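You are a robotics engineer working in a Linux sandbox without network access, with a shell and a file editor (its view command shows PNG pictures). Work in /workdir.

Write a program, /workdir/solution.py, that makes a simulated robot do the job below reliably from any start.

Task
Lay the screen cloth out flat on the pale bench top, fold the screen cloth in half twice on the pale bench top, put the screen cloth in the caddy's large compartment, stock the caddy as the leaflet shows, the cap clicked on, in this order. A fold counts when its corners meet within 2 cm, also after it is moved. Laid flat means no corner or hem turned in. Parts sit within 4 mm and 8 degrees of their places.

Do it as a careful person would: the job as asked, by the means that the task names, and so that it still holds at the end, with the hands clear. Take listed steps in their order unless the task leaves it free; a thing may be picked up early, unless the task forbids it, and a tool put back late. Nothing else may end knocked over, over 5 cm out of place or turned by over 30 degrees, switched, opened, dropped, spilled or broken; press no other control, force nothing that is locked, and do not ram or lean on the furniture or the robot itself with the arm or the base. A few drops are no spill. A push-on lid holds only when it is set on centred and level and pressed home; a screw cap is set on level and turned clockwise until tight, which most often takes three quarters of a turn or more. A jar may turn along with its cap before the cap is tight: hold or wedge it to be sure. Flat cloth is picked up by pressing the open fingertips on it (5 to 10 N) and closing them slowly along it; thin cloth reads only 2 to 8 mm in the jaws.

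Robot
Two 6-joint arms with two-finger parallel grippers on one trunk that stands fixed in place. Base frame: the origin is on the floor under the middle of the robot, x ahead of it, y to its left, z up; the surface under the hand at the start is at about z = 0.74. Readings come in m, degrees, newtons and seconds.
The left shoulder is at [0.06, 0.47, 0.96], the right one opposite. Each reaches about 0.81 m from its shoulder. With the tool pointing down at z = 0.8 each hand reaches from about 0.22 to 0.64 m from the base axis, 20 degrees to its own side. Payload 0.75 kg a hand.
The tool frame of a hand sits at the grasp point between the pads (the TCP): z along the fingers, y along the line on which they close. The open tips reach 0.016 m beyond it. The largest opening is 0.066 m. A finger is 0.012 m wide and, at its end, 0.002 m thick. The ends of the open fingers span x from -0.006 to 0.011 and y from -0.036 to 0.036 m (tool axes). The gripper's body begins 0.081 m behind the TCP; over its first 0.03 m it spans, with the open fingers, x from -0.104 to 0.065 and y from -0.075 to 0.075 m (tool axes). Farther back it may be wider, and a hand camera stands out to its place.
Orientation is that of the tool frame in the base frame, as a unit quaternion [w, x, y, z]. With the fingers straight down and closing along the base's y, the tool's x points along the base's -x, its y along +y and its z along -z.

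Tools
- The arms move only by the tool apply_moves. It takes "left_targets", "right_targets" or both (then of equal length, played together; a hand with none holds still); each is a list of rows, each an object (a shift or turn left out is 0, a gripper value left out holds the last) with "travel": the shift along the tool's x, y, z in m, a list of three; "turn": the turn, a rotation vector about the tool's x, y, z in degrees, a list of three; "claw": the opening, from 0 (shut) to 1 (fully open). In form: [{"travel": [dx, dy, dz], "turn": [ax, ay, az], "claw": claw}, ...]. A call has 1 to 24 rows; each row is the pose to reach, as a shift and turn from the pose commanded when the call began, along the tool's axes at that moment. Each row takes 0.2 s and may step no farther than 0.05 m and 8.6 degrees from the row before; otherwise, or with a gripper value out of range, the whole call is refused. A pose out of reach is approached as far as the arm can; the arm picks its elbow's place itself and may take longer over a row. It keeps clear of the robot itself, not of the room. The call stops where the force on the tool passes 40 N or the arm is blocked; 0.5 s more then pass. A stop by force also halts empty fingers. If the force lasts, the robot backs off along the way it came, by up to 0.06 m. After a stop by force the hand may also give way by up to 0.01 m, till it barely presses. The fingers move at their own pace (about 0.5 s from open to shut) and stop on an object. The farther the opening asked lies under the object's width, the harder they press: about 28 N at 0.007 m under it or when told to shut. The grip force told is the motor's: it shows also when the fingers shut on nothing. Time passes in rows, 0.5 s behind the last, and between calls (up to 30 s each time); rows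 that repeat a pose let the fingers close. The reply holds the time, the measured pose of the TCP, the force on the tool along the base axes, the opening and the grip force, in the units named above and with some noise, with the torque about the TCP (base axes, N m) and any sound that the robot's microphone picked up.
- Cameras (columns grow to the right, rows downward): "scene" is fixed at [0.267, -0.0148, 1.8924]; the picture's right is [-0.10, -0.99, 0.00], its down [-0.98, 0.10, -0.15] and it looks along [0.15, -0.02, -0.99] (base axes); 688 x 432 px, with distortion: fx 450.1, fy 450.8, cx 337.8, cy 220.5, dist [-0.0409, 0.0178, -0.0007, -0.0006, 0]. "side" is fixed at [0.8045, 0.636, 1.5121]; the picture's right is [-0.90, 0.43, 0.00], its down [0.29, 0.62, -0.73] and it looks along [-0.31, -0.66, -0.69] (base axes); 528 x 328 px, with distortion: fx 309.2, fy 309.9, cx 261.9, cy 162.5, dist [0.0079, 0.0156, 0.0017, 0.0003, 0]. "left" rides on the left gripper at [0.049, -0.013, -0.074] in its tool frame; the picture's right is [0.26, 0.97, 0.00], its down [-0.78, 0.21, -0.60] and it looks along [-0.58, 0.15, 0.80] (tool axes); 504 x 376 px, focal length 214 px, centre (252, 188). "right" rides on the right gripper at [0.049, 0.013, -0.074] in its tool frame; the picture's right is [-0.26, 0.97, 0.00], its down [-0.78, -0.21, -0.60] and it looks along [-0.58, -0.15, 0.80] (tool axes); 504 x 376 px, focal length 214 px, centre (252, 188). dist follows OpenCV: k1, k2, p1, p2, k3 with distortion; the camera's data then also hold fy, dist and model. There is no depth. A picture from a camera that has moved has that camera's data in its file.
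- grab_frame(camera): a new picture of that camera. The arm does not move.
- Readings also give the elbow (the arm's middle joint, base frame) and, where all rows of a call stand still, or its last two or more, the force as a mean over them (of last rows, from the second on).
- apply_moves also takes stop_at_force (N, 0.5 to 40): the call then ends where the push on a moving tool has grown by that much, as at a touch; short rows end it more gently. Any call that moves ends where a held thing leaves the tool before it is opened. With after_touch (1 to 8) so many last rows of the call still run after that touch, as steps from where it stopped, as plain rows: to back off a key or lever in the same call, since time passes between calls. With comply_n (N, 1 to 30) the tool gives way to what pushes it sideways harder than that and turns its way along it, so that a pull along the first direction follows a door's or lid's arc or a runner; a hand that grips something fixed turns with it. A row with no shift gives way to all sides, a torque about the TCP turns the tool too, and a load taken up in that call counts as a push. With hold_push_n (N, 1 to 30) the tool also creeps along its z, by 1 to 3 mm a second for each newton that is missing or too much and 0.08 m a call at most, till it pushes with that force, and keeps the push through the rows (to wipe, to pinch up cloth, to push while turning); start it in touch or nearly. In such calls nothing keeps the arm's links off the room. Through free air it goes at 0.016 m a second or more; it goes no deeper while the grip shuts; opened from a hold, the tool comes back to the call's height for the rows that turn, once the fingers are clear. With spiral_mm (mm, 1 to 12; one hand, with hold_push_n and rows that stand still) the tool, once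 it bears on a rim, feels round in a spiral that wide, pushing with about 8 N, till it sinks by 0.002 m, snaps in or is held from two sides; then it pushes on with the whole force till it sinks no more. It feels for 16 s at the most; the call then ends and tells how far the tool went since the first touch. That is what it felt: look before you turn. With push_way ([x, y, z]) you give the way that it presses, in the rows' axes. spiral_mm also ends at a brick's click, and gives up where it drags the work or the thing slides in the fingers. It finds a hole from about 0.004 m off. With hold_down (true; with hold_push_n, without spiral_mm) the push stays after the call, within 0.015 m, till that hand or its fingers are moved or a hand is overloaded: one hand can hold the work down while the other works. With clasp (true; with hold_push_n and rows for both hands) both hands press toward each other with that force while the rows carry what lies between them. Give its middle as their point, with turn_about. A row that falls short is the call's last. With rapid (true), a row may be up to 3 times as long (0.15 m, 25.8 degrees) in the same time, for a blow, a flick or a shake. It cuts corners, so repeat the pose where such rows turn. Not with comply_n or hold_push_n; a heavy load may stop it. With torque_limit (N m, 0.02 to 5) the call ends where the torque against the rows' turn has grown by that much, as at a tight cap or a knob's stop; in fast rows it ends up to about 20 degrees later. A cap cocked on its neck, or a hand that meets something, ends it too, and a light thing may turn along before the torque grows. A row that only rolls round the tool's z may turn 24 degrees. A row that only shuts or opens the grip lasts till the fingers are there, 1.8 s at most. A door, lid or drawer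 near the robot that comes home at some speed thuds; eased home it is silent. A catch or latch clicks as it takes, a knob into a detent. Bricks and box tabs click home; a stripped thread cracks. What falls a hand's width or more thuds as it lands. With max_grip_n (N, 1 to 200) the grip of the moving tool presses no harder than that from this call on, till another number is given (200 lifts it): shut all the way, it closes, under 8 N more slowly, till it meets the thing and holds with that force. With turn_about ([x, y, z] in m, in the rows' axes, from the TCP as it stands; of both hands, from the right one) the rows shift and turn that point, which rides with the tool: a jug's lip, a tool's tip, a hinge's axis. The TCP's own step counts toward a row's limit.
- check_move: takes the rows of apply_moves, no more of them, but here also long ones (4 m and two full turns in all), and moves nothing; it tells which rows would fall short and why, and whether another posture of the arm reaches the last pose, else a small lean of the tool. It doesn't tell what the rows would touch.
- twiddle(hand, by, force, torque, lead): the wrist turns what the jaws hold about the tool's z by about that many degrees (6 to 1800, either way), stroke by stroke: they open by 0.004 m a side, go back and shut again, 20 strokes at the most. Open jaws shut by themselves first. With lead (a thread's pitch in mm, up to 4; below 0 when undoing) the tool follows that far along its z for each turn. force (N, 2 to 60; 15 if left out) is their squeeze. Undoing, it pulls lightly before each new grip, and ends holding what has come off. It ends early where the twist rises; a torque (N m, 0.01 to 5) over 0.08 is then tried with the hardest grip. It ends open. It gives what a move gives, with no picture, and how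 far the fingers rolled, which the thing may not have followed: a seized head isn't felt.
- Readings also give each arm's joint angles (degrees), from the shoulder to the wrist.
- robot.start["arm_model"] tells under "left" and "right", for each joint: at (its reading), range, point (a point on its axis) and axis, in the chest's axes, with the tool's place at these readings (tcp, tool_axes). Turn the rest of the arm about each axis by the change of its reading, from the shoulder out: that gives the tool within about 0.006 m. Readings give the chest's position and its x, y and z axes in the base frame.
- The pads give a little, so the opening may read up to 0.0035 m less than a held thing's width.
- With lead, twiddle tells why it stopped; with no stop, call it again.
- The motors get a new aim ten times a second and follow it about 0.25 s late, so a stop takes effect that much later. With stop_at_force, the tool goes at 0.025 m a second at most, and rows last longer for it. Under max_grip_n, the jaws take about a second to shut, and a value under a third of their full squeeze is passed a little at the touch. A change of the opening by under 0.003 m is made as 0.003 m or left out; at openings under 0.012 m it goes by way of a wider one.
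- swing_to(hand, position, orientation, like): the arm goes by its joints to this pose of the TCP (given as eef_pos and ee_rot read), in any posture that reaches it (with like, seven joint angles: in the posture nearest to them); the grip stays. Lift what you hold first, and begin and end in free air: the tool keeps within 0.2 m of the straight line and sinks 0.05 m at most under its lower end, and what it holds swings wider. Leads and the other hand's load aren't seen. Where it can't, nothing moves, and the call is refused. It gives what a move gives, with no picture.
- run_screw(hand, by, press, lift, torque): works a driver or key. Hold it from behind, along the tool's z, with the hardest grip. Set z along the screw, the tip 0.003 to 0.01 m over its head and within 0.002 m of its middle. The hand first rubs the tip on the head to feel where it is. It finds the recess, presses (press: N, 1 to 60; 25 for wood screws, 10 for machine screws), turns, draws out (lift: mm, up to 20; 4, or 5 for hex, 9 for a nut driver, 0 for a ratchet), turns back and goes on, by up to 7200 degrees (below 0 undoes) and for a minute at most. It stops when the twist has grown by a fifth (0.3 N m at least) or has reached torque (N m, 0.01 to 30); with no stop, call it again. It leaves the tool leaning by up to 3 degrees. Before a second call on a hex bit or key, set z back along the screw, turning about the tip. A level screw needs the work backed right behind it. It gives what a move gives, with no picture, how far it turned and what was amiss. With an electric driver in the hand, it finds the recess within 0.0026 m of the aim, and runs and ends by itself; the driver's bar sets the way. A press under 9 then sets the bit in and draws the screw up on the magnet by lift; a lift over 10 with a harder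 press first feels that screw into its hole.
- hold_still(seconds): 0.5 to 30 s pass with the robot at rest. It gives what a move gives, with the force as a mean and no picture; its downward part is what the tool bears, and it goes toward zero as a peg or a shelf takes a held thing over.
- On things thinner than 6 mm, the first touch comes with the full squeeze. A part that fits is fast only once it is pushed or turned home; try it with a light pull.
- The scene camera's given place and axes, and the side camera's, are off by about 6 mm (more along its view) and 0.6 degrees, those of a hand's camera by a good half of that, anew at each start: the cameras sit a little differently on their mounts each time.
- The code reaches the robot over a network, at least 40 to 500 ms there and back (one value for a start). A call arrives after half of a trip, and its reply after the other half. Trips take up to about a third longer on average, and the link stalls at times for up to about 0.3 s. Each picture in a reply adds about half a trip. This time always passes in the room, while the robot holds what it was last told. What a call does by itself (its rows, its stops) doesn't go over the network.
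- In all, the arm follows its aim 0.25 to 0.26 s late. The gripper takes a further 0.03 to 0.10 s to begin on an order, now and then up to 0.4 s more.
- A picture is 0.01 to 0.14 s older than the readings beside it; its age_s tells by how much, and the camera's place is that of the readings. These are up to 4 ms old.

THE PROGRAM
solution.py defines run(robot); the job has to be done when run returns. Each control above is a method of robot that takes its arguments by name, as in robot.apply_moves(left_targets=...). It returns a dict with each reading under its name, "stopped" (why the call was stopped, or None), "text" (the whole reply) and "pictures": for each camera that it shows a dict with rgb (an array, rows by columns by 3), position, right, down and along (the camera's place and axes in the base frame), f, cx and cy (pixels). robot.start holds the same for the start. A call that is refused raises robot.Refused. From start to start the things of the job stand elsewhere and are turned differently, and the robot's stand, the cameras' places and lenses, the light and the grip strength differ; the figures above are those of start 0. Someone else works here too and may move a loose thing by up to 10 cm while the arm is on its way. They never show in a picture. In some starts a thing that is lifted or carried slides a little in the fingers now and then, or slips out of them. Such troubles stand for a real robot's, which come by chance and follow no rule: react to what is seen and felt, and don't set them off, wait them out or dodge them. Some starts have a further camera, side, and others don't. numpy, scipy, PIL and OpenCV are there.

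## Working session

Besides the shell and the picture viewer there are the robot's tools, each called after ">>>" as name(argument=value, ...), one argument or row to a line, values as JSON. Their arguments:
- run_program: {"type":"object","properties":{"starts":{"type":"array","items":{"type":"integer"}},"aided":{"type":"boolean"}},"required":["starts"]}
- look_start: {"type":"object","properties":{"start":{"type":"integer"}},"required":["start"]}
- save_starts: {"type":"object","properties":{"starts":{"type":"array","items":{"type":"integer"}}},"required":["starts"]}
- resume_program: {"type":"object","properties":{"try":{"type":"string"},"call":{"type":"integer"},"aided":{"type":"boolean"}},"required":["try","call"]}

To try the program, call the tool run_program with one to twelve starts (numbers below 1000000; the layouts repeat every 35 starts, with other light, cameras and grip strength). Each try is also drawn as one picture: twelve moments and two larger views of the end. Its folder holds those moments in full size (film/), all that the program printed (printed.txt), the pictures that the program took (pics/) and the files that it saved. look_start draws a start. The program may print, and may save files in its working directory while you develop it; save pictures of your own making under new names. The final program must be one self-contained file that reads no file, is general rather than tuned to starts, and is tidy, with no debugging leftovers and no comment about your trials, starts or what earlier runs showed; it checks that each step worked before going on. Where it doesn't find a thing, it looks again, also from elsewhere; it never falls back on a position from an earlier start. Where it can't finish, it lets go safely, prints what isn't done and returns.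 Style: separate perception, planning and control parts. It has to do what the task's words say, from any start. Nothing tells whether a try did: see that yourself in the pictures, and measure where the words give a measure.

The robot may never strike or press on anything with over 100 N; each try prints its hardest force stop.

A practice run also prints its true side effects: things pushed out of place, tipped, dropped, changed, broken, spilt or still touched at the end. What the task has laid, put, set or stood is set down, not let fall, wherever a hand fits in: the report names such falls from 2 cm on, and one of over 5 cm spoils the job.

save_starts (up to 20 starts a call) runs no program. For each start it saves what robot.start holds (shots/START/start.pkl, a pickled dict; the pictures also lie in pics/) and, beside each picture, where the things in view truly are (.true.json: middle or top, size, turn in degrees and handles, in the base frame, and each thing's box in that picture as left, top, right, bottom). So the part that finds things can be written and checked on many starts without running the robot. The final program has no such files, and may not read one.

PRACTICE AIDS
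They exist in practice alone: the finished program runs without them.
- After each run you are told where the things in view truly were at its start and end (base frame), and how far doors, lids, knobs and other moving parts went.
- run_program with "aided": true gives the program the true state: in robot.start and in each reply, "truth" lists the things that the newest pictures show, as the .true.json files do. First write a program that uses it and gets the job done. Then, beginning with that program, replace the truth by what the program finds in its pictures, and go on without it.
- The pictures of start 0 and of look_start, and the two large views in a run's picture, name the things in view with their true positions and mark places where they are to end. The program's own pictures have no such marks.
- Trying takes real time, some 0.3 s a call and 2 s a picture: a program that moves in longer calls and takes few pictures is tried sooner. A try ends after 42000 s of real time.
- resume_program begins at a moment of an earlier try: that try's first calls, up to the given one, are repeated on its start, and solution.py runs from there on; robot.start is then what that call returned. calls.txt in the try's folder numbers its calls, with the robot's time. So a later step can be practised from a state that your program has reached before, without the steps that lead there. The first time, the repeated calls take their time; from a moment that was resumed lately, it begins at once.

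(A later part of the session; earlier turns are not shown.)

```bash
cd /workdir; cp -r src dev/src_054; cat dev/ed.py; cat > src/34_plan_folds.py <<'E'


# ======================================================================================
# Planning: folding the cloth and taking it to the caddy
#
# For each fold both hands lift the cloth by the ends of the line on which it is to
# fold, so that the halves hang side by side, and lay it down trailing.
# ======================================================================================

TUNE.update(drag=0.015, o1=0.04, way1=155, way2=-100, first=0.016, drag2=0.025)
FOLD_HANG, SPINE_HANG = 0.129, 0.122          # how far the cloth hangs below the fingertips in the first and the second fold
SPINE_LIFT = 0.02
SCOOP_WIDTHS = np.linspace(0.05, 0, 11)


def ways_about(best, ways):
    return {way: ((way - best) / 18) ** 2 for way in ways}


def plan_hang_and_lay(errors, bench, grips, lifted, trail, tilts=(0, 0)):
    """Paths that raise the cloth by two pinches, lifted so high already, and lay it down on a trail; and their heading."""
    key, twists = bar_between(grips, lifted)
    top = np.r_[key[:2], BENCH_Z + trail.steps[0][1] + 0.033, key[3:]]
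    rising = bar_paths(errors, [key, top], twists, tilts)
    if paths_clear(rising, bench.solids()) and (lay := plan_bar_lay(errors, bench, top, twists, trail, tilts)):
        return {side: rising[side] + lay[0][side] for side in SIDES}, lay[1]
    return None


def plan_first_fold(errors, bench):
    """Pinches at the two ends of a middle line of the flat cloth, paths that lay it down doubled, and their heading.
    It is laid aslant, so that both hands can get at the line of the second fold."""
    frame, options = bench.cloth.frame(), []
    middles = (frame + np.roll(frame, 1, 0)) / 2
    for ends in middles[[[0, 2], [2, 0], [1, 3], [3, 1]]]:
        along = unit(ends[1] - ends[0])
        spots = [Spot(end + 0.014 * way, heading(along), 0, TUNE['o1']) for end, way in zip(ends, (along, -along))]
        options += itertools.islice(pinch_pairs(errors, spots, bench.solids()), 4)
    trail = Trail(paying_out(FOLD_HANG, 0.01, TUNE['drag']), sheet_shape(HEM_GAP, 0.14, 0.025),
                  ways_about(TUNE['way1'], range(135, 181, 9)), (0.33, -0.08))
    for grips in sorted(options, key=lambda grips: sum(grip.cost for grip in grips.values())):
        if lay := plan_hang_and_lay(errors, bench, grips, 0.035, trail):
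            return grips, *lay
    return None


def spine_grips(errors, bench, ends):
    """The ways to hold a ridge by its ends, the first with the left hand, which leans away to make room; best first."""
    yaw, solids = heading(ends[1] - ends[0]), bench.solids()
    for tilts in sorted(itertools.product(range(24, 46, 3), range(-12, 21, 4)), key=lambda tilts: tilts[0] + abs(tilts[1])):
        grips = {side: Pinch(end, yaw, tilt, PINCH_OPENING) for side, end, tilt in zip(SIDES, ends, tilts)}
        if all(grip.possible(errors[side], solids) for side, grip in grips.items()) and min(
                arms_apart({"left": grips["left"].above(height), "right": grips["right"].above(SPINE_LIFT)}) for height in (0, 0.03)) > 0.012:
            yield grips


def plan_second_fold(errors, bench):
    """The right hand's grips from the middle of the first fold to the middle of the open side, the left hand's grip
    by the first fold, paths that lay the cloth down with its spine towards the caddy, and their heading."""
    closed, opposite = (bench.cloth.side_facing(sign * bench.fold_faces)[0] for sign in (1, -1))
    inward = unit(opposite - closed)
    places = np.linspace(closed + TUNE['first'] * inward, opposite - 0.021 * inward, 5)
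    trail = Trail(paying_out(SPINE_HANG, 0.01, TUNE['drag2']), sheet_shape(0.125, 0.135),
                  ways_about(TUNE['way2'], range(-131, -90, 8)), (bench.corner[0] + 0.18, -0.08))
    for grips in itertools.islice(spine_grips(errors, bench, (closed + 0.025 * inward, places[-1])), 0, 12, 3):
        if lay := plan_hang_and_lay(errors, bench, grips, SPINE_LIFT, trail, [grip.tilt for grip in grips.values()]):
            log('F2 plan', mm(closed), round(heading(inward)), [g.tilt for g in grips.values()], [mm(p[-1].tip[:2]) for p in lay[0].values()], lay[1], [round(float(p[-1].axes[2, 1]), 2) for p in lay[0].values()])  #D
            return [replace(grips["right"], place=place) for place in places], grips["left"], *lay
    return None


def slanted(place, height, way, roll=45):
    """The key for a hand that draws the cloth towards the heading way, rolled so that its fingers point back along it."""
    return [*place, BENCH_Z + height, way + 90, 0, -roll]


def plan_carry(errors, bench):
    """The poses in which the closing fingers take the middle of the spine, the lower one sliding under it, and a path
    that draws the cloth over the caddy's wall into the compartment. It never hangs free, so its layers stay as they lie."""
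    middle, inward = bench.cloth.side_facing(bench.fold_faces)
    spine, way, box = middle - bench.cloth.depth(middle)[0] * inward, heading(-inward), bench.compartment()
    closing = [slanted(spine + (0.024 - off) * inward, max(0.003 + off, 0.007), way) for off in SCOOP_WIDTHS / np.sqrt(8)]
    keys = [slanted(box.place((0, across)), height, box.yaw - 90, roll)
            for across, height, roll in ((0.11, 0.06, 45), (-0.03, 0.055, 45), (-0.058, 0.02, 32))]
    paths = [hand_path(errors, rows) for rows in (closing, filled_in([closing[-1], slanted(spine, 0.05, way), *keys]))]
    return paths if all(paths_clear({errors.side: path}, bench.solids(), 0.001) for path in paths) else None
E
cd dev; python3 - <<'E'
from ed import *
sub('31_plan_hands.py','''def bar_paths(errors, keys, twists):
    """Poses of both hands for keys of the bar. Near the bench the fingertips are level, where they can be."""
    paths = {}
    low = np.array(keys)[:, 2] < BENCH_Z + 0.05
    tilts = [max((level_tilt(side, bar_tip(side, key), key[3] + twists[side]) for key in np.array(keys)[low]), key=abs, default=0)
             for side in SIDES]
    rows = filled_in(np.c_[keys, np.outer(low, tilts)])''','''def bar_paths(errors, keys, twists, tilts=(0, 0)):
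    """Poses of both hands for keys of the bar. Near the bench they tilt further, if that keeps the fingertips level."""
    paths = {}
    low = np.array(keys)[:, 2] < BENCH_Z + 0.05
    level = [max([tilt] + [level_tilt(side, bar_tip(side, key), key[3] + twists[side]) for key in np.array(keys)[low]], key=abs)
             for side, tilt in zip(SIDES, tilts)]
    rows = filled_in(np.c_[keys, np.where(low[:, None], level, tilts)])''')
sub('33_plan_cloth.py','def plan_bar_lay(errors, bench, key, twists, trail):','def plan_bar_lay(errors, bench, key, twists, trail, tilts=(0, 0)):')
sub('33_plan_cloth.py','keys[[-1, -1]], twists) if','keys[[-1, -1]], twists, tilts) if')
sub('33_plan_cloth.py','[key, over, *keys], twists), bench','[key, over, *keys], twists, tilts), bench')
E
python3 build.py; cat > a29.py <<'E'
from fake import *
import lib,time
lib.mm=mm=lambda a:np.round(1000*np.asarray(a,float)).astype(int).tolist(); lib.log=lambda *a: print('   ',*a) if a[0]!='site' else None
def rect(m,way,l,w): return Outline(np.array(m)+np.array([[l/2,w/2],[-l/2,w/2],[-l/2,-w/2],[l/2,-w/2]])@rot_z(way)[:2,:2].T)
for dx in (-0.05,0,0.05):
  for dy in (-0.05,0,0.05,0.1):
    b=fake_bench(dx,dy); b.cloth=rect((0.43+dx,-0.12+dy),0,0.294,0.294); t=time.time(); P=plan_first_fold(ERR,b); print(dx,dy,P and ([mm(p[-1].tip[:2]) for p in P[1].values()],P[2],[round(float(p[-1].axes[2,1]),2) for p in P[1].values()]))
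    if not P: continue
    b.fold_faces=direction(P[2]); b.cloth=rect(np.mean([p[-1].tip[:2] for p in P[1].values()],0)-0.057*b.fold_faces,P[2],0.149,0.296)
    P=plan_second_fold(ERR,b)
    if not P: print('    NO F2'); continue
    b.fold_faces=direction(P[3]); b.cloth=rect(np.mean([p[-1].tip[:2] for p in P[2].values()],0)-0.05*b.fold_faces,P[3],0.147,0.149)
    print('    carry',bool(plan_carry(ERR['right'],b)),'%.1f s'%(time.time()-t))
E
python3 a29.py
```

```text
def sub(p,*pairs):
    p='/workdir/'+p; s=open(p).read()
    for a,b in pairs:
        assert s.count(a)==1,(p,a,s.count(a)); s=s.replace(a,b)
    open(p,'w').write(s)
def cut(p,a,b,new):
    p='/workdir/'+p; s=open(p).read(); i=s.index(a); j=s.index(b,i) if b else len(s); open(p,'w').write(s[:i]+new+s[j:])Traceback (most recent call last):
  File "<stdin>", line 2, in <module>
  File "/workdir/dev/ed.py", line 2, in sub
    p='/workdir/'+p; s=open(p).read()
                       ~~~~^^^
FileNotFoundError: [Errno 2] No such file or directory: '/workdir/31_plan_hands.py'
Traceback (most recent call last):
  File "/workdir/dev/a29.py", line 7, in <module>
    b=fake_bench(dx,dy); b.cloth=rect((0.43+dx,-0.12+dy),0,0.294,0.294); t=time.time(); P=plan_first_fold(ERR,b); print(dx,dy,P and ([mm(p[-1].tip[:2]) for p in P[1].values()],P[2],[round(float(p[-1].axes[2,1]),2) for p in P[1].values()]))
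                                                                                          ~~~~~~~~~~~~~~~^^^^^^^
  File "/workdir/dev/lib.py", line 2043, in plan_first_fold
    if lay := plan_hang_and_lay(errors, bench, grips, 0.035, trail):
              ~~~~~~~~~~~~~~~~~^^^^^^^^^^^^^^^^^^^^^^^^^^^^^^^^^^^^
  File "/workdir/dev/lib.py", line 2025, in plan_hang_and_lay
    rising = bar_paths(errors, [key, top], twists, tilts)
TypeError: bar_paths() takes 3 positional arguments but 4 were given
```

```bash
cd /workdir/dev; cat >> ed.py <<'E'

def rep(p,a,b): sub('src/'+p,(a,b))
E
python3 - <<'E'
from ed import *
rep('31_plan_hands.py','''def bar_paths(errors, keys, twists):
    """Poses of both hands for keys of the bar. Near the bench the fingertips are level, where they can be."""
    paths = {}
    low = np.array(keys)[:, 2] < BENCH_Z + 0.05
    tilts = [max((level_tilt(side, bar_tip(side, key), key[3] + twists[side]) for key in np.array(keys)[low]), key=abs, default=0)
             for side in SIDES]
    rows = filled_in(np.c_[keys, np.outer(low, tilts)])''','''def bar_paths(errors, keys, twists, tilts=(0, 0)):
    """Poses of both hands for keys of the bar. Near the bench they tilt further, if that keeps the fingertips level."""
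    paths = {}
    low = np.array(keys)[:, 2] < BENCH_Z + 0.05
    level = [max([tilt] + [level_tilt(side, bar_tip(side, key), key[3] + twists[side]) for key in np.array(keys)[low]], key=abs)
             for side, tilt in zip(SIDES, tilts)]
    rows = filled_in(np.c_[keys, np.where(low[:, None], level, tilts)])''')
rep('33_plan_cloth.py','def plan_bar_lay(errors, bench, key, twists, trail):','def plan_bar_lay(errors, bench, key, twists, trail, tilts=(0, 0)):')
rep('33_plan_cloth.py','keys[[-1, -1]], twists) if','keys[[-1, -1]], twists, tilts) if')
rep('33_plan_cloth.py','[key, over, *keys], twists), bench','[key, over, *keys], twists, tilts), bench')
E
python3 build.py; python3 a29.py
```

```text
-0.05 -0.05 ([[393, 51], [272, -186]], 153, [0.0, 0.0])
    F2 plan [317, -60] -27 [36, 0] [[346, -65], [444, -95]] -107 [0.0, 0.0]
    carry True 0.5 s
-0.05 0 ([[380, 51], [260, -186]], 153, [0.0, 0.0])
    F2 plan [304, -60] -27 [36, 0] [[319, -97], [421, -113]] -99 [0.0, 0.0]
    carry True 0.5 s
-0.05 0.05 ([[361, 59], [279, -194]], 162, [0.0, 0.0])
    F2 plan [303, -62] -18 [36, 0] [[319, -72], [421, -88]] -99 [0.0, 0.0]
    carry True 0.6 s
-0.05 0.1 ([[361, 96], [279, -156]], 162, [0.0, 0.0])
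    F2 plan [303, -25] -18 [36, 0] [[319, -72], [421, -88]] -99 [0.0, 0.0]
    carry True 0.5 s
0 -0.05 ([[430, 26], [310, -211]], 153, [0.0, 0.0])
    F2 plan [354, -85] -27 [36, 0] [[383, -77], [482, -108]] -107 [0.0, 0.0]
    carry True 0.5 s
0 0 ([[418, 51], [297, -186]], 153, [0.0, 0.0])
    F2 plan [342, -60] -27 [36, 0] [[369, -97], [471, -113]] -99 [0.0, 0.0]
    carry True 0.5 s
0 0.05 ([[386, 59], [304, -194]], 162, [0.0, 0.0])
    F2 plan [328, -62] -18 [36, 0] [[357, -72], [458, -88]] -99 [0.0, 0.0]
    carry True 0.6 s
0 0.1 ([[374, 96], [291, -156]], 162, [0.0, 0.0])
    F2 plan [316, -25] -18 [36, 0] [[357, -72], [458, -88]] -99 [0.0, 0.0]
    carry True 0.5 s
0.05 -0.05 ([[378, -24], [337, -286]], 171, [0.0, 0.0])
    NO F2
0.05 0 ([[424, 21], [341, -231]], 162, [0.0, 0.0])
    F2 plan [366, -100] -18 [39, 0] [[408, -90], [507, -120]] -107 [0.0, 0.0]
    carry True 0.4 s
0.05 0.05 ([[424, 59], [341, -194]], 162, [0.0, 0.0])
    F2 plan [366, -62] -18 [36, 0] [[382, -59], [483, -76]] -99 [0.0, 0.0]
    carry True 0.5 s
0.05 0.1 ([[424, 96], [341, -156]], 162, [0.0, 0.0])
    F2 plan [366, -25] -18 [39, 4] [[394, -72], [496, -88]] -99 [0.0, 0.0]
    carry True 0.5 s
```

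```bash
cd /workdir/dev; python3 - <<'E'
from ed import *
rep('34_plan_folds.py','''    for tilts in sorted(itertools.product(range(24, 46, 3), range(-12, 21, 4)), key=lambda tilts: tilts[0] + abs(tilts[1])):
        grips = {side: Pinch(end, yaw, tilt, PINCH_OPENING) for side, end, tilt in zip(SIDES, ends, tilts)}
''','''    for left, roll, right in sorted(itertools.product(range(27, 46, 3), (0, 8, 16, 24), range(-12, 21, 4)), key=lambda angles: np.abs(angles) @ [1, 2, 0.7]):
        grips = {"left": Pinch(ends[0], yaw, left, PINCH_OPENING, roll=roll), "right": Pinch(ends[1], yaw, right, PINCH_OPENING)}
''')
cut('src/51_cloth_skills.py','def crease(','def stretch(','''def take_ridge(rig, side, grip):
    """Close the fingers, which are over it already, on a ridge that stands up from the cloth, and lift it a little."""
    rig.move(side, grip.above(TUNE['ridge'] + grip.opening / 2 * np.sin(np.radians(grip.roll))), speed=0.06)
    close_slowly(rig, {side: grip})
    rig.move(side, grip.above(SPINE_LIFT), speed=0.06)
    log('ridge', side, rig.arms[side].width, mm(rig.arms[side].pose.tip - rig.arms[side].goal.tip))  #D


def crease(rig, side, grips):
    """Pinch the doubled cloth at its fold, where both layers rise, and work that ridge across it grip by grip.
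    If the first pinch has the upper layer only, it is made again nearer to the fold."""
    pinch(rig, {side: replace(grips[0], opening=0.05)}, 4.0, SPINE_LIFT)
    again = [replace(grips[0], place=grips[0].place - 0.008 * direction(grips[0].yaw))] * (rig.arms[side].width < FOUR_LAYERS)
    for grip in again + grips[1:]:
        rig.grip({side: grip.opening})
        take_ridge(rig, side, grip)
        check_hold(rig, [side], FOUR_LAYERS)


def scoop(rig, side, poses):
    """Take the folded cloth by its spine with a slanted hand, going through these poses as the fingers close."""
    rig.travel({side: poses[0].shifted(UP * 0.14)}, openings={side: SCOOP_WIDTHS[0]})
    rig.move(side, poses[0].shifted(UP * 0.017))
    rig.play({side: [poses[0].shifted(UP * height) for height in (0.009, 0.004, 0.001, 0)] + poses + poses[-1:] * 2},
             {side: np.r_[[SCOOP_WIDTHS[0]] * 4, SCOOP_WIDTHS]})
    check_hold(rig, [side], FOUR_LAYERS)


''')
rep('34_plan_folds.py',"first=0.016,","first=0.016, ridge=0.008,")
cut('src/64_fold_jobs.py','def fold_again(','def lies_in_caddy(','''def fold_again(rig, bench):
    steps, grip, paths, way = needed(plan_second_fold(rig.errors, bench))
    crease(rig, "right", steps)
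    film(rig, "creased", ["scene", "side"])  #D
    rig.travel({"left": grip.hovering(rig.errors["left"]).shifted(np.r_[-0.09 * direction(grip.yaw), 0])}, openings={"left": grip.opening})
    rig.move("left", grip.above(0.035).shifted(np.r_[-0.02 * direction(grip.yaw), 0]))
    take_ridge(rig, "left", grip)
    film(rig, "both", ["left", "side"])  #D
    follow(rig, paths)
    film(rig, "laid", ["side"])  #D
    release(rig, SIDES)
    bench.fold_faces = direction(way)


def put_in_caddy(rig, bench):
    closing, path = needed(plan_carry(rig.errors["right"], bench))
    scoop(rig, "right", closing)
    follow(rig, {"right": path})
    slip_out(rig, "right")
    bench.fold_faces = direction(bench.caddy.yaw - 90)


''')
E
grep -n "def drawn_back" -A8 ../src/*.py; python3 build.py; python3 a29.py | grep -A2 "^0.05 -0.05\|^0 0 "
```

```text
../src/32_plan_parts.py:30:def drawn_back(pose, z=SAFE_Z - 0.012):
../src/32_plan_parts.py-31-    """The pose from which the hand comes in along its fingers, with its tips above all that stands near."""
../src/32_plan_parts.py-32-    shift = pose.axes[:, 2] * max(z - pose.tip[2], 0.04) / min(pose.axes[2, 2], -0.5)
../src/32_plan_parts.py-33-    return pose.shifted(np.minimum(shift, [0.02, 1, 1]))
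../src/32_plan_parts.py-34-
../src/32_plan_parts.py-35-
../src/32_plan_parts.py-36-def grasp_cost(errors, pose, opening, solids, cloth):
../src/32_plan_parts.py-37-    """What speaks against a grasp and the way to it; None if it cannot be made."""
../src/32_plan_parts.py-38-    way = [Pose(place, pose.axes) for place in np.linspace(pose.place, drawn_back(pose).place, 5)]
0 0 ([[418, 51], [297, -186]], 153, [0.0, 0.0])
    F2 plan [342, -60] -27 [33, -4] [[358, -90], [457, -120]] -107 [0.0, 0.0]
    carry True 0.5 s
--
0.05 -0.05 ([[378, -24], [337, -286]], 171, [0.0, 0.0])
    F2 plan [340, -152] -9 [33, 0] [[414, -77], [501, -133]] -123 [0.0, 0.0]
    carry False 0.6 s
```

```bash
cd /workdir/dev; python3 - <<'E'
from ed import *
rep('34_plan_folds.py','''        if all(grip.possible(errors[side], solids) for side, grip in grips.items()) and min(
                arms_apart({"left": grips["left"].above(height), "right": grips["right"].above(SPINE_LIFT)}) for height in (0, 0.03)) > 0.012:
''','''        holding = grips["right"].above(SPINE_LIFT)
        if (all(grip.possible(errors[side], solids) for side, grip in grips.items())
                and paths_apart({"left": [grips["left"].above(height) for height in (0, 0.03, 0.07, 0.11)], "right": [holding]}) > 0.012
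                and transit({"left": stowed("left"), "right": holding}, {"left": grips["left"].hovering(errors["left"])}, 0.25)):
''')
rep('64_fold_jobs.py','''.shifted(np.r_[-0.09 * direction(grip.yaw), 0])}''','}')
rep('64_fold_jobs.py','''grip.above(0.035).shifted(np.r_[-0.02 * direction(grip.yaw), 0]))''','grip.above(0.035))')
E
python3 build.py; cat >> a29.py <<'E'
    if not plan_carry(ERR['right'],b):
        _pc=lib.paths_clear
        def pc(p,s,m):
            q=p['right']; print('    ',q and [(mm(x.tip),round(1000*clearance(hand_balls(x,0.004),s))) for x in q[::3]]); return _pc(p,s,m)
        lib.paths_clear=pc; plan_carry(ERR['right'],b); lib.paths_clear=_pc
E
python3 a29.py
```

```text
-0.05 -0.05 ([[393, 51], [272, -186]], 153, [0.0, 0.0])
    F2 plan [317, -60] -27 [33, -4] [[346, -65], [444, -95]] -107 [0.0, 0.0]
    carry True 0.4 s
-0.05 0 ([[380, 51], [260, -186]], 153, [0.0, 0.0])
    F2 plan [304, -60] -27 [33, -4] [[319, -97], [421, -113]] -99 [0.0, 0.0]
    carry True 0.4 s
-0.05 0.05 ([[361, 59], [279, -194]], 162, [0.0, 0.0])
    F2 plan [303, -62] -18 [33, -4] [[319, -72], [421, -88]] -99 [0.0, 0.0]
    carry True 0.5 s
-0.05 0.1 ([[361, 96], [279, -156]], 162, [0.0, 0.0])
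    F2 plan [303, -25] -18 [33, -4] [[319, -72], [421, -88]] -99 [0.0, 0.0]
    carry True 0.5 s
0 -0.05 ([[430, 26], [310, -211]], 153, [0.0, 0.0])
    F2 plan [354, -85] -27 [33, -4] [[383, -77], [482, -108]] -107 [0.0, 0.0]
    carry True 0.4 s
0 0 ([[418, 51], [297, -186]], 153, [0.0, 0.0])
    F2 plan [342, -60] -27 [33, -4] [[358, -90], [457, -120]] -107 [0.0, 0.0]
    carry True 0.4 s
0 0.05 ([[386, 59], [304, -194]], 162, [0.0, 0.0])
    F2 plan [328, -62] -18 [33, -4] [[332, -84], [433, -101]] -99 [0.0, 0.0]
    carry True 0.5 s
0 0.1 ([[374, 96], [291, -156]], 162, [0.0, 0.0])
    F2 plan [316, -25] -18 [33, -4] [[332, -84], [433, -101]] -99 [0.0, 0.0]
    carry False 0.5 s
     [([380, -109, 761], 6), ([381, -104, 755], 1), ([381, -99, 750], -3), ([382, -94, 747], -4)]
0.05 -0.05 ([[378, -24], [337, -286]], 171, [0.0, 0.0])
    F2 plan [340, -152] -9 [33, 0] [[414, -77], [501, -133]] -123 [0.0, 0.0]
    carry False 0.6 s
     None
0.05 0 ([[424, 21], [341, -231]], 162, [0.0, 0.0])
    F2 plan [366, -100] -18 [39, 0] [[408, -90], [507, -120]] -107 [0.0, 0.0]
    carry True 0.4 s
0.05 0.05 ([[424, 59], [341, -194]], 162, [0.0, 0.0])
    F2 plan [366, -62] -18 [33, -4] [[396, -65], [494, -95]] -107 [0.0, 0.0]
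    carry True 0.5 s
0.05 0.1 ([[424, 96], [341, -156]], 162, [0.0, 0.0])
    F2 plan [366, -25] -18 [39, 4] [[394, -72], [496, -88]] -99 [0.0, 0.0]
    carry True 0.6 s
```

```bash
cd /workdir/dev; python3 - <<'E'
from ed import *
cut('src/34_plan_folds.py','def slanted(',None,'''def slanted(place, height, way, roll):
    """The key for a hand that draws the cloth towards the heading way, rolled so that its fingers point back along it."""
    return [*place, BENCH_Z + height, way + 90, 0, -roll]


def plan_carry(errors, bench):
    """The poses in which the closing fingers take the middle of the spine, the lower one sliding under it, and a path
    that draws the cloth over the caddy's wall into the compartment. It never hangs free, so its layers stay as they lie."""
    middle, inward = bench.cloth.side_facing(bench.fold_faces)
    spine, way, box = middle - bench.cloth.depth(middle)[0] * inward, heading(-inward), bench.compartment()
    for roll in (45, 40, 35, 30, 25):
        closing = [slanted(spine + (0.024 - out) * inward, max(0.003 + up, 0.007), way, roll)
                   for out, up in np.outer(SCOOP_WIDTHS / 2, direction(roll))]
        keys = [slanted(box.place((0, across)), height, box.yaw - 90, min(roll, most))
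                for across, height, most in ((0.11, 0.06, 45), (-0.03, 0.055, 45), (-0.058, 0.02, 32))]
        paths = [hand_path(errors, rows) for rows in (closing, filled_in([closing[-1], slanted(spine, 0.05, way, roll), *keys]))]
        if all(paths_clear({errors.side: path}, bench.solids(), 0.002) for path in paths):
            log('carry plan', mm(spine), round(way), roll)  #D
            return paths
    return None
''')
E
cat > t10.py <<'E'
import re
class Enough(Exception): pass
FILM+=['creased','both','laid']
ORDER=[None]
def peek(rig):
    rig.robot.grab_frame(camera='right'); return tc()*1000
def trace(rig,tag,order,way,sides=SIDES):
    C=peek(rig)
    tip=np.mean([rig.arms[s].pose.tip for s in sides],0)*1000; b=-direction(way); rt=np.array([b[1],-b[0]]); I=lambda a:np.round(a).astype(int)
    log('TR',tag,'u',I((C[order,:2]-tip[:2])@b),'v',I((C[order,:2]-tip[:2])@rt),'z',I(C[order,2]-740),'tipz %.0f'%(tip[2]-740),'max %.0f'%length(C[:,None]-C[None]).max(),'top %.0f'%(1000*TRUTH['screen cloth']['top_z']-740),'w',[rig.arms[s].width for s in SIDES])
def bar_way(rig): return heading(rig.arms['right'].pose.tip-rig.arms['left'].pose.tip)-90
_follow=follow
def traced(tag,order,sides):
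    def f(rig,paths):
        global follow
        follow=_follow; trace(rig,tag+' start',order,bar_way(rig),sides)
        z=[p.tip[2] for p in paths['left']]; k=int(np.argmax(np.array(z)>max(z)-1e-4))+1
        _follow(rig,{s:p[:k]+p[k-1:k]*2 for s,p in paths.items()}); trace(rig,tag+' hang',order,bar_way(rig),sides)
        if tag=='F2': film(rig,'both',['side'])
        _follow(rig,{s:p[k:] for s,p in paths.items()}); trace(rig,tag+' laid',order,bar_way(rig),sides)
    return f
def f1(rig,bench):
    global follow
    grips=needed(plan_first_fold(rig.errors,bench))[0]; key,tw=bar_between(grips); F=tc()
    r=np.argsort(F[:,:2]@direction(key[3])); f=lambda i:F[i,:2]@direction(key[3]+90); o=sorted(r[:2],key=f)+sorted(r[2:],key=f)   # Lb Lt Rb Rt
    ORDER[0]=[o[3],o[2],o[0],o[1]]; follow=traced('F1',o,SIDES)
    try: fold_once(rig,bench)
    finally: follow=_follow
def f2(rig,bench):
    global follow
    follow=traced('F2',ORDER[0],['right'])
    try: fold_again(rig,bench)
    finally: follow=_follow
def q(k):
    def g(bench):
        layers(bench,ORDER[0]); log('WOULD',OLD[k][2](bench)); return True
    return g
OLD=list(CLOTH_STEPS)
CLOTH_STEPS[1]=(OLD[1][0],f1,OLD[1][2]); CLOTH_STEPS[2]=(OLD[2][0],f2,q(2)); CLOTH_STEPS[3]=(OLD[3][0],OLD[3][1],q(3))
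_spread=spread_once
def spread_once(rig,*a):
    if rig.reply['t']>950: raise Enough()
    return _spread(rig,*a)
_handle=handle
def handle(rig,*a):
    if rig.reply['t']>1150: raise Enough()
    return _handle(rig,*a)
def run(robot):
    rig=begin(robot)
    try:
        bench=find_bench(rig,get_ready(rig)); checkpoint(rig,'ready')
        for part in PARTS: search(rig,bench,part)
        put_cloth_away(rig,bench,[]); stock_caddy(rig,bench); log('ALL STOCKED')
    except Exception: log(traceback.format_exc())
    log('real',time.time()-T0)
E
python3 build.py dbg.py t10.py; cat > d10.py <<'E'
from dry import *
import traceback,time
for dx,dy in ((0,0),(0.05,0.1),(-0.05,-0.05),(0.05,-0.05),(0,0.1)):
    rig=make(); b=bench_at(dx,dy); b.cloth=rect((0.43+dx,-0.12+dy),0,0.294,0.294); st=[-2]; last=[None]
    def rel(f):
        def g(rig,s): last[0]=np.mean([rig.arms[k].pose.tip[:2] for k in ([s] if isinstance(s,str) else s)],0); return f(rig,s)
        return g
    if not hasattr(S,'_r'): S._r=(S.release,S.slip_out)
    S.release,S.slip_out=map(rel,S._r)
    def look(rig,b):
        rig.stow(*S.SIDES); st[0]+=1
        if st[0]>0: b.cloth=rect(last[0]-0.055*b.fold_faces,S.heading(b.fold_faces),0.145,0.294 if st[0]==1 else 0.147)
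    S.look_at_cloth=look; t=time.time(); S.log('=====',dx,dy)
    try: S.put_cloth_away(rig,b,[])
    except Exception: S.log(traceback.format_exc())
    S.log('cpu',time.time()-t)
print(''.join(l[:200] for l in open('log.txt') if not any(k in l for k in (' TR ','pinched','hold','site','CHECK','LAYERS','ridge','WOULD'))))
E
python3 d10.py; cat ../src/70_run.py
```

```text
[0 t0] ===== 0 0
[0 t0] slack []
[0 t0] STEP lay the cloth out flat True [294.0, 294.0]
[19 t37] STEP fold it in half True [145.0, 294.0]
[20 t38] F2 plan [341.9, -59.6] -27 [36, 0] [[360.2, -90.5], [454.8, -119.5]] -107 [0.0, 0.0]
[46 t88] creased corners [[280, 30, 741], [574, 30, 741], [574, -264, 741], [280, -264, 741]] gaps [294, 416, 294, 294, 416, 294] open 1 top 0.75 
[53 t100] both corners [[280, 30, 741], [574, 30, 741], [574, -264, 741], [280, -264, 741]] gaps [294, 416, 294, 294, 416, 294] open 1 top 0.75 
[57 t103] both corners [[280, 30, 741], [574, 30, 741], [574, -264, 741], [280, -264, 741]] gaps [294, 416, 294, 294, 416, 294] open 1 top 0.75 
[60 t107] laid corners [[280, 30, 741], [574, 30, 741], [574, -264, 741], [280, -264, 741]] gaps [294, 416, 294, 294, 416, 294] open 1 top 0.75 
[66 t121] STEP fold it in half again True [145.0, 147.0]
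[67 t122] carry plan [402.4, -121.7] -107 45
[75 t149] STEP put it in the caddy True [145.0, 147.0]
[76 t149] cpu 1.0434279441833496
[0 t0] ===== 0.05 0.1
[0 t0] slack []
[0 t0] STEP lay the cloth out flat True [294.0, 294.0]
[19 t38] STEP fold it in half True [145.0, 294.0]
[20 t39] F2 plan [365.9, -24.6] -18 [36, 0] [[397.7, -65.5], [492.3, -94.5]] -107 [0.0, 0.0]
[46 t89] creased corners [[280, 30, 741], [574, 30, 741], [574, -264, 741], [280, -264, 741]] gaps [294, 416, 294, 294, 416, 294] open 1 top 0.75 
[53 t102] both corners [[280, 30, 741], [574, 30, 741], [574, -264, 741], [280, -264, 741]] gaps [294, 416, 294, 294, 416, 294] open 1 top 0.75 
[57 t104] both corners [[280, 30, 741], [574, 30, 741], [574, -264, 741], [280, -264, 741]] gaps [294, 416, 294, 294, 416, 294] open 1 top 0.75 
[60 t109] laid corners [[280, 30, 741], [574, 30, 741], [574, -264, 741], [280, -264, 741]] gaps [294, 416, 294, 294, 416, 294] open 1 top 0.75 
[65 t122] STEP fold it in half again True [145.0, 147.0]
[66 t122] carry plan [439.9, -96.7] -107 45
[74 t149] STEP put it in the caddy True [145.0, 147.0]
[75 t149] cpu 1.3364129066467285
[0 t0] ===== -0.05 -0.05
[0 t0] slack []
[0 t0] STEP lay the cloth out flat True [294.0, 294.0]
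[19 t36] STEP fold it in half True [145.0, 294.0]
[20 t37] F2 plan [316.9, -59.6] -27 [36, 0] [[347.7, -65.5], [442.3, -94.5]] -107 [0.0, 0.0]
[46 t87] creased corners [[280, 30, 741], [574, 30, 741], [574, -264, 741], [280, -264, 741]] gaps [294, 416, 294, 294, 416, 294] open 1 top 0.75 
[53 t99] both corners [[280, 30, 741], [574, 30, 741], [574, -264, 741], [280, -264, 741]] gaps [294, 416, 294, 294, 416, 294] open 1 top 0.75 
[57 t102] both corners [[280, 30, 741], [574, 30, 741], [574, -264, 741], [280, -264, 741]] gaps [294, 416, 294, 294, 416, 294] open 1 top 0.75 
[60 t107] laid corners [[280, 30, 741], [574, 30, 741], [574, -264, 741], [280, -264, 741]] gaps [294, 416, 294, 294, 416, 294] open 1 top 0.75 
[66 t120] STEP fold it in half again True [145.0, 147.0]
[67 t121] carry plan [389.9, -96.7] -107 45
[75 t148] STEP put it in the caddy True [145.0, 147.0]
[76 t149] cpu 1.2503037452697754
[0 t0] ===== 0.05 -0.05
[0 t0] slack []
[0 t0] STEP lay the cloth out flat True [294.0, 294.0]
[19 t37] STEP fold it in half True [145.0, 294.0]
[20 t37] F2 plan [340.2, -152.3] -9 [27, -12] [[416.0, -103.0], [499.0, -157.0]] -123 [-0.01, 0.0]
[45 t85] creased corners [[280, 30, 741], [574, 30, 741], [574, -264, 741], [280, -264, 741]] gaps [294, 416, 294, 294, 416, 294] open 1 top 0.75 
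[52 t98] both corners [[280, 30, 741], [574, 30, 741], [574, -264, 741], [280, -264, 741]] gaps [294, 416, 294, 294, 416, 294] open 1 top 0.75 
[56 t101] both corners [[280, 30, 741], [574, 30, 741], [574, -264, 741], [280, -264, 741]] gaps [294, 416, 294, 294, 416, 294] open 1 top 0.75 
[59 t106] laid corners [[280, 30, 741], [574, 30, 741], [574, -264, 741], [280, -264, 741]] gaps [294, 416, 294, 294, 416, 294] open 1 top 0.75 
[65 t121] STEP fold it in half again True [145.0, 147.0]
[66 t122] carry plan [448.0, -144.7] -123 40
[75 t151] STEP put it in the caddy True [145.0, 147.0]
[76 t152] cpu 1.6905198097229004
[0 t0] ===== 0 0.1
[0 t0] slack []
[0 t0] STEP lay the cloth out flat True [294.0, 294.0]
[19 t37] STEP fold it in half True [145.0, 294.0]
[20 t37] F2 plan [315.9, -24.6] -18 [36, 0] [[333.6, -84.8], [431.4, -100.2]] -99 [0.0, 0.0]
[46 t87] creased corners [[280, 30, 741], [574, 30, 741], [574, -264, 741], [280, -264, 741]] gaps [294, 416, 294, 294, 416, 294] open 1 top 0.75 
[53 t100] both corners [[280, 30, 741], [574, 30, 741], [574, -264, 741], [280, -264, 741]] gaps [294, 416, 294, 294, 416, 294] open 1 top 0.75 
[57 t103] both corners [[280, 30, 741], [574, 30, 741], [574, -264, 741], [280, -264, 741]] gaps [294, 416, 294, 294, 416, 294] open 1 top 0.75 
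[60 t107] laid corners [[280, 30, 741], [574, 30, 741], [574, -264, 741], [280, -264, 741]] gaps [294, 416, 294, 294, 416, 294] open 1 top 0.75 
[65 t120] STEP fold it in half again True [145.0, 147.0]
[66 t120] carry plan [379.8, -109.8] -99 40
[73 t145] STEP put it in the caddy True [145.0, 147.0]
[74 t145] cpu 1.4457879066467285



# ======================================================================================
# The job: from start to end
# ======================================================================================

def still_to_do(bench, done):
    """What is not done, in words."""
    return ([name for name, _, _ in CLOTH_STEPS if name not in done]
            + [f"put the {part.name} in its place" for part in STOCKING_ORDER if not bench or part not in bench.seated])


def wind_down(rig, bench):
    """Set down whatever is still held and take the hands away."""
    try:
        if bench:
            put_down_anyhow(rig, bench)
        rig.stow(*SIDES)
    except Trouble as trouble:
        print(f"The hands could not be taken away: {trouble}.")


def run(robot):
    rig, bench, done = Rig(robot), None, []
    rig = begin(robot)  #D
    try:
        bench = find_bench(rig, get_ready(rig))
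        checkpoint(rig, 'ready')  #D
        for part in PARTS:
            search(rig, bench, part)
        put_cloth_away(rig, bench, done)
        stock_caddy(rig, bench)
        look_at_cloth(rig, bench)
        if not lies_in_caddy(bench):
            done.pop()
    except Trouble as trouble:
        log('TROUBLE', traceback.format_exc())  #D
        print(f"Stopped: {trouble}.")
        wind_down(rig, bench)
    left = still_to_do(bench, done)
    log('END', left, 'real %.0f' % (time.time() - T0))  #D
    print(f"Not done: {'; '.join(left)}." if left else "The job is done.")
```

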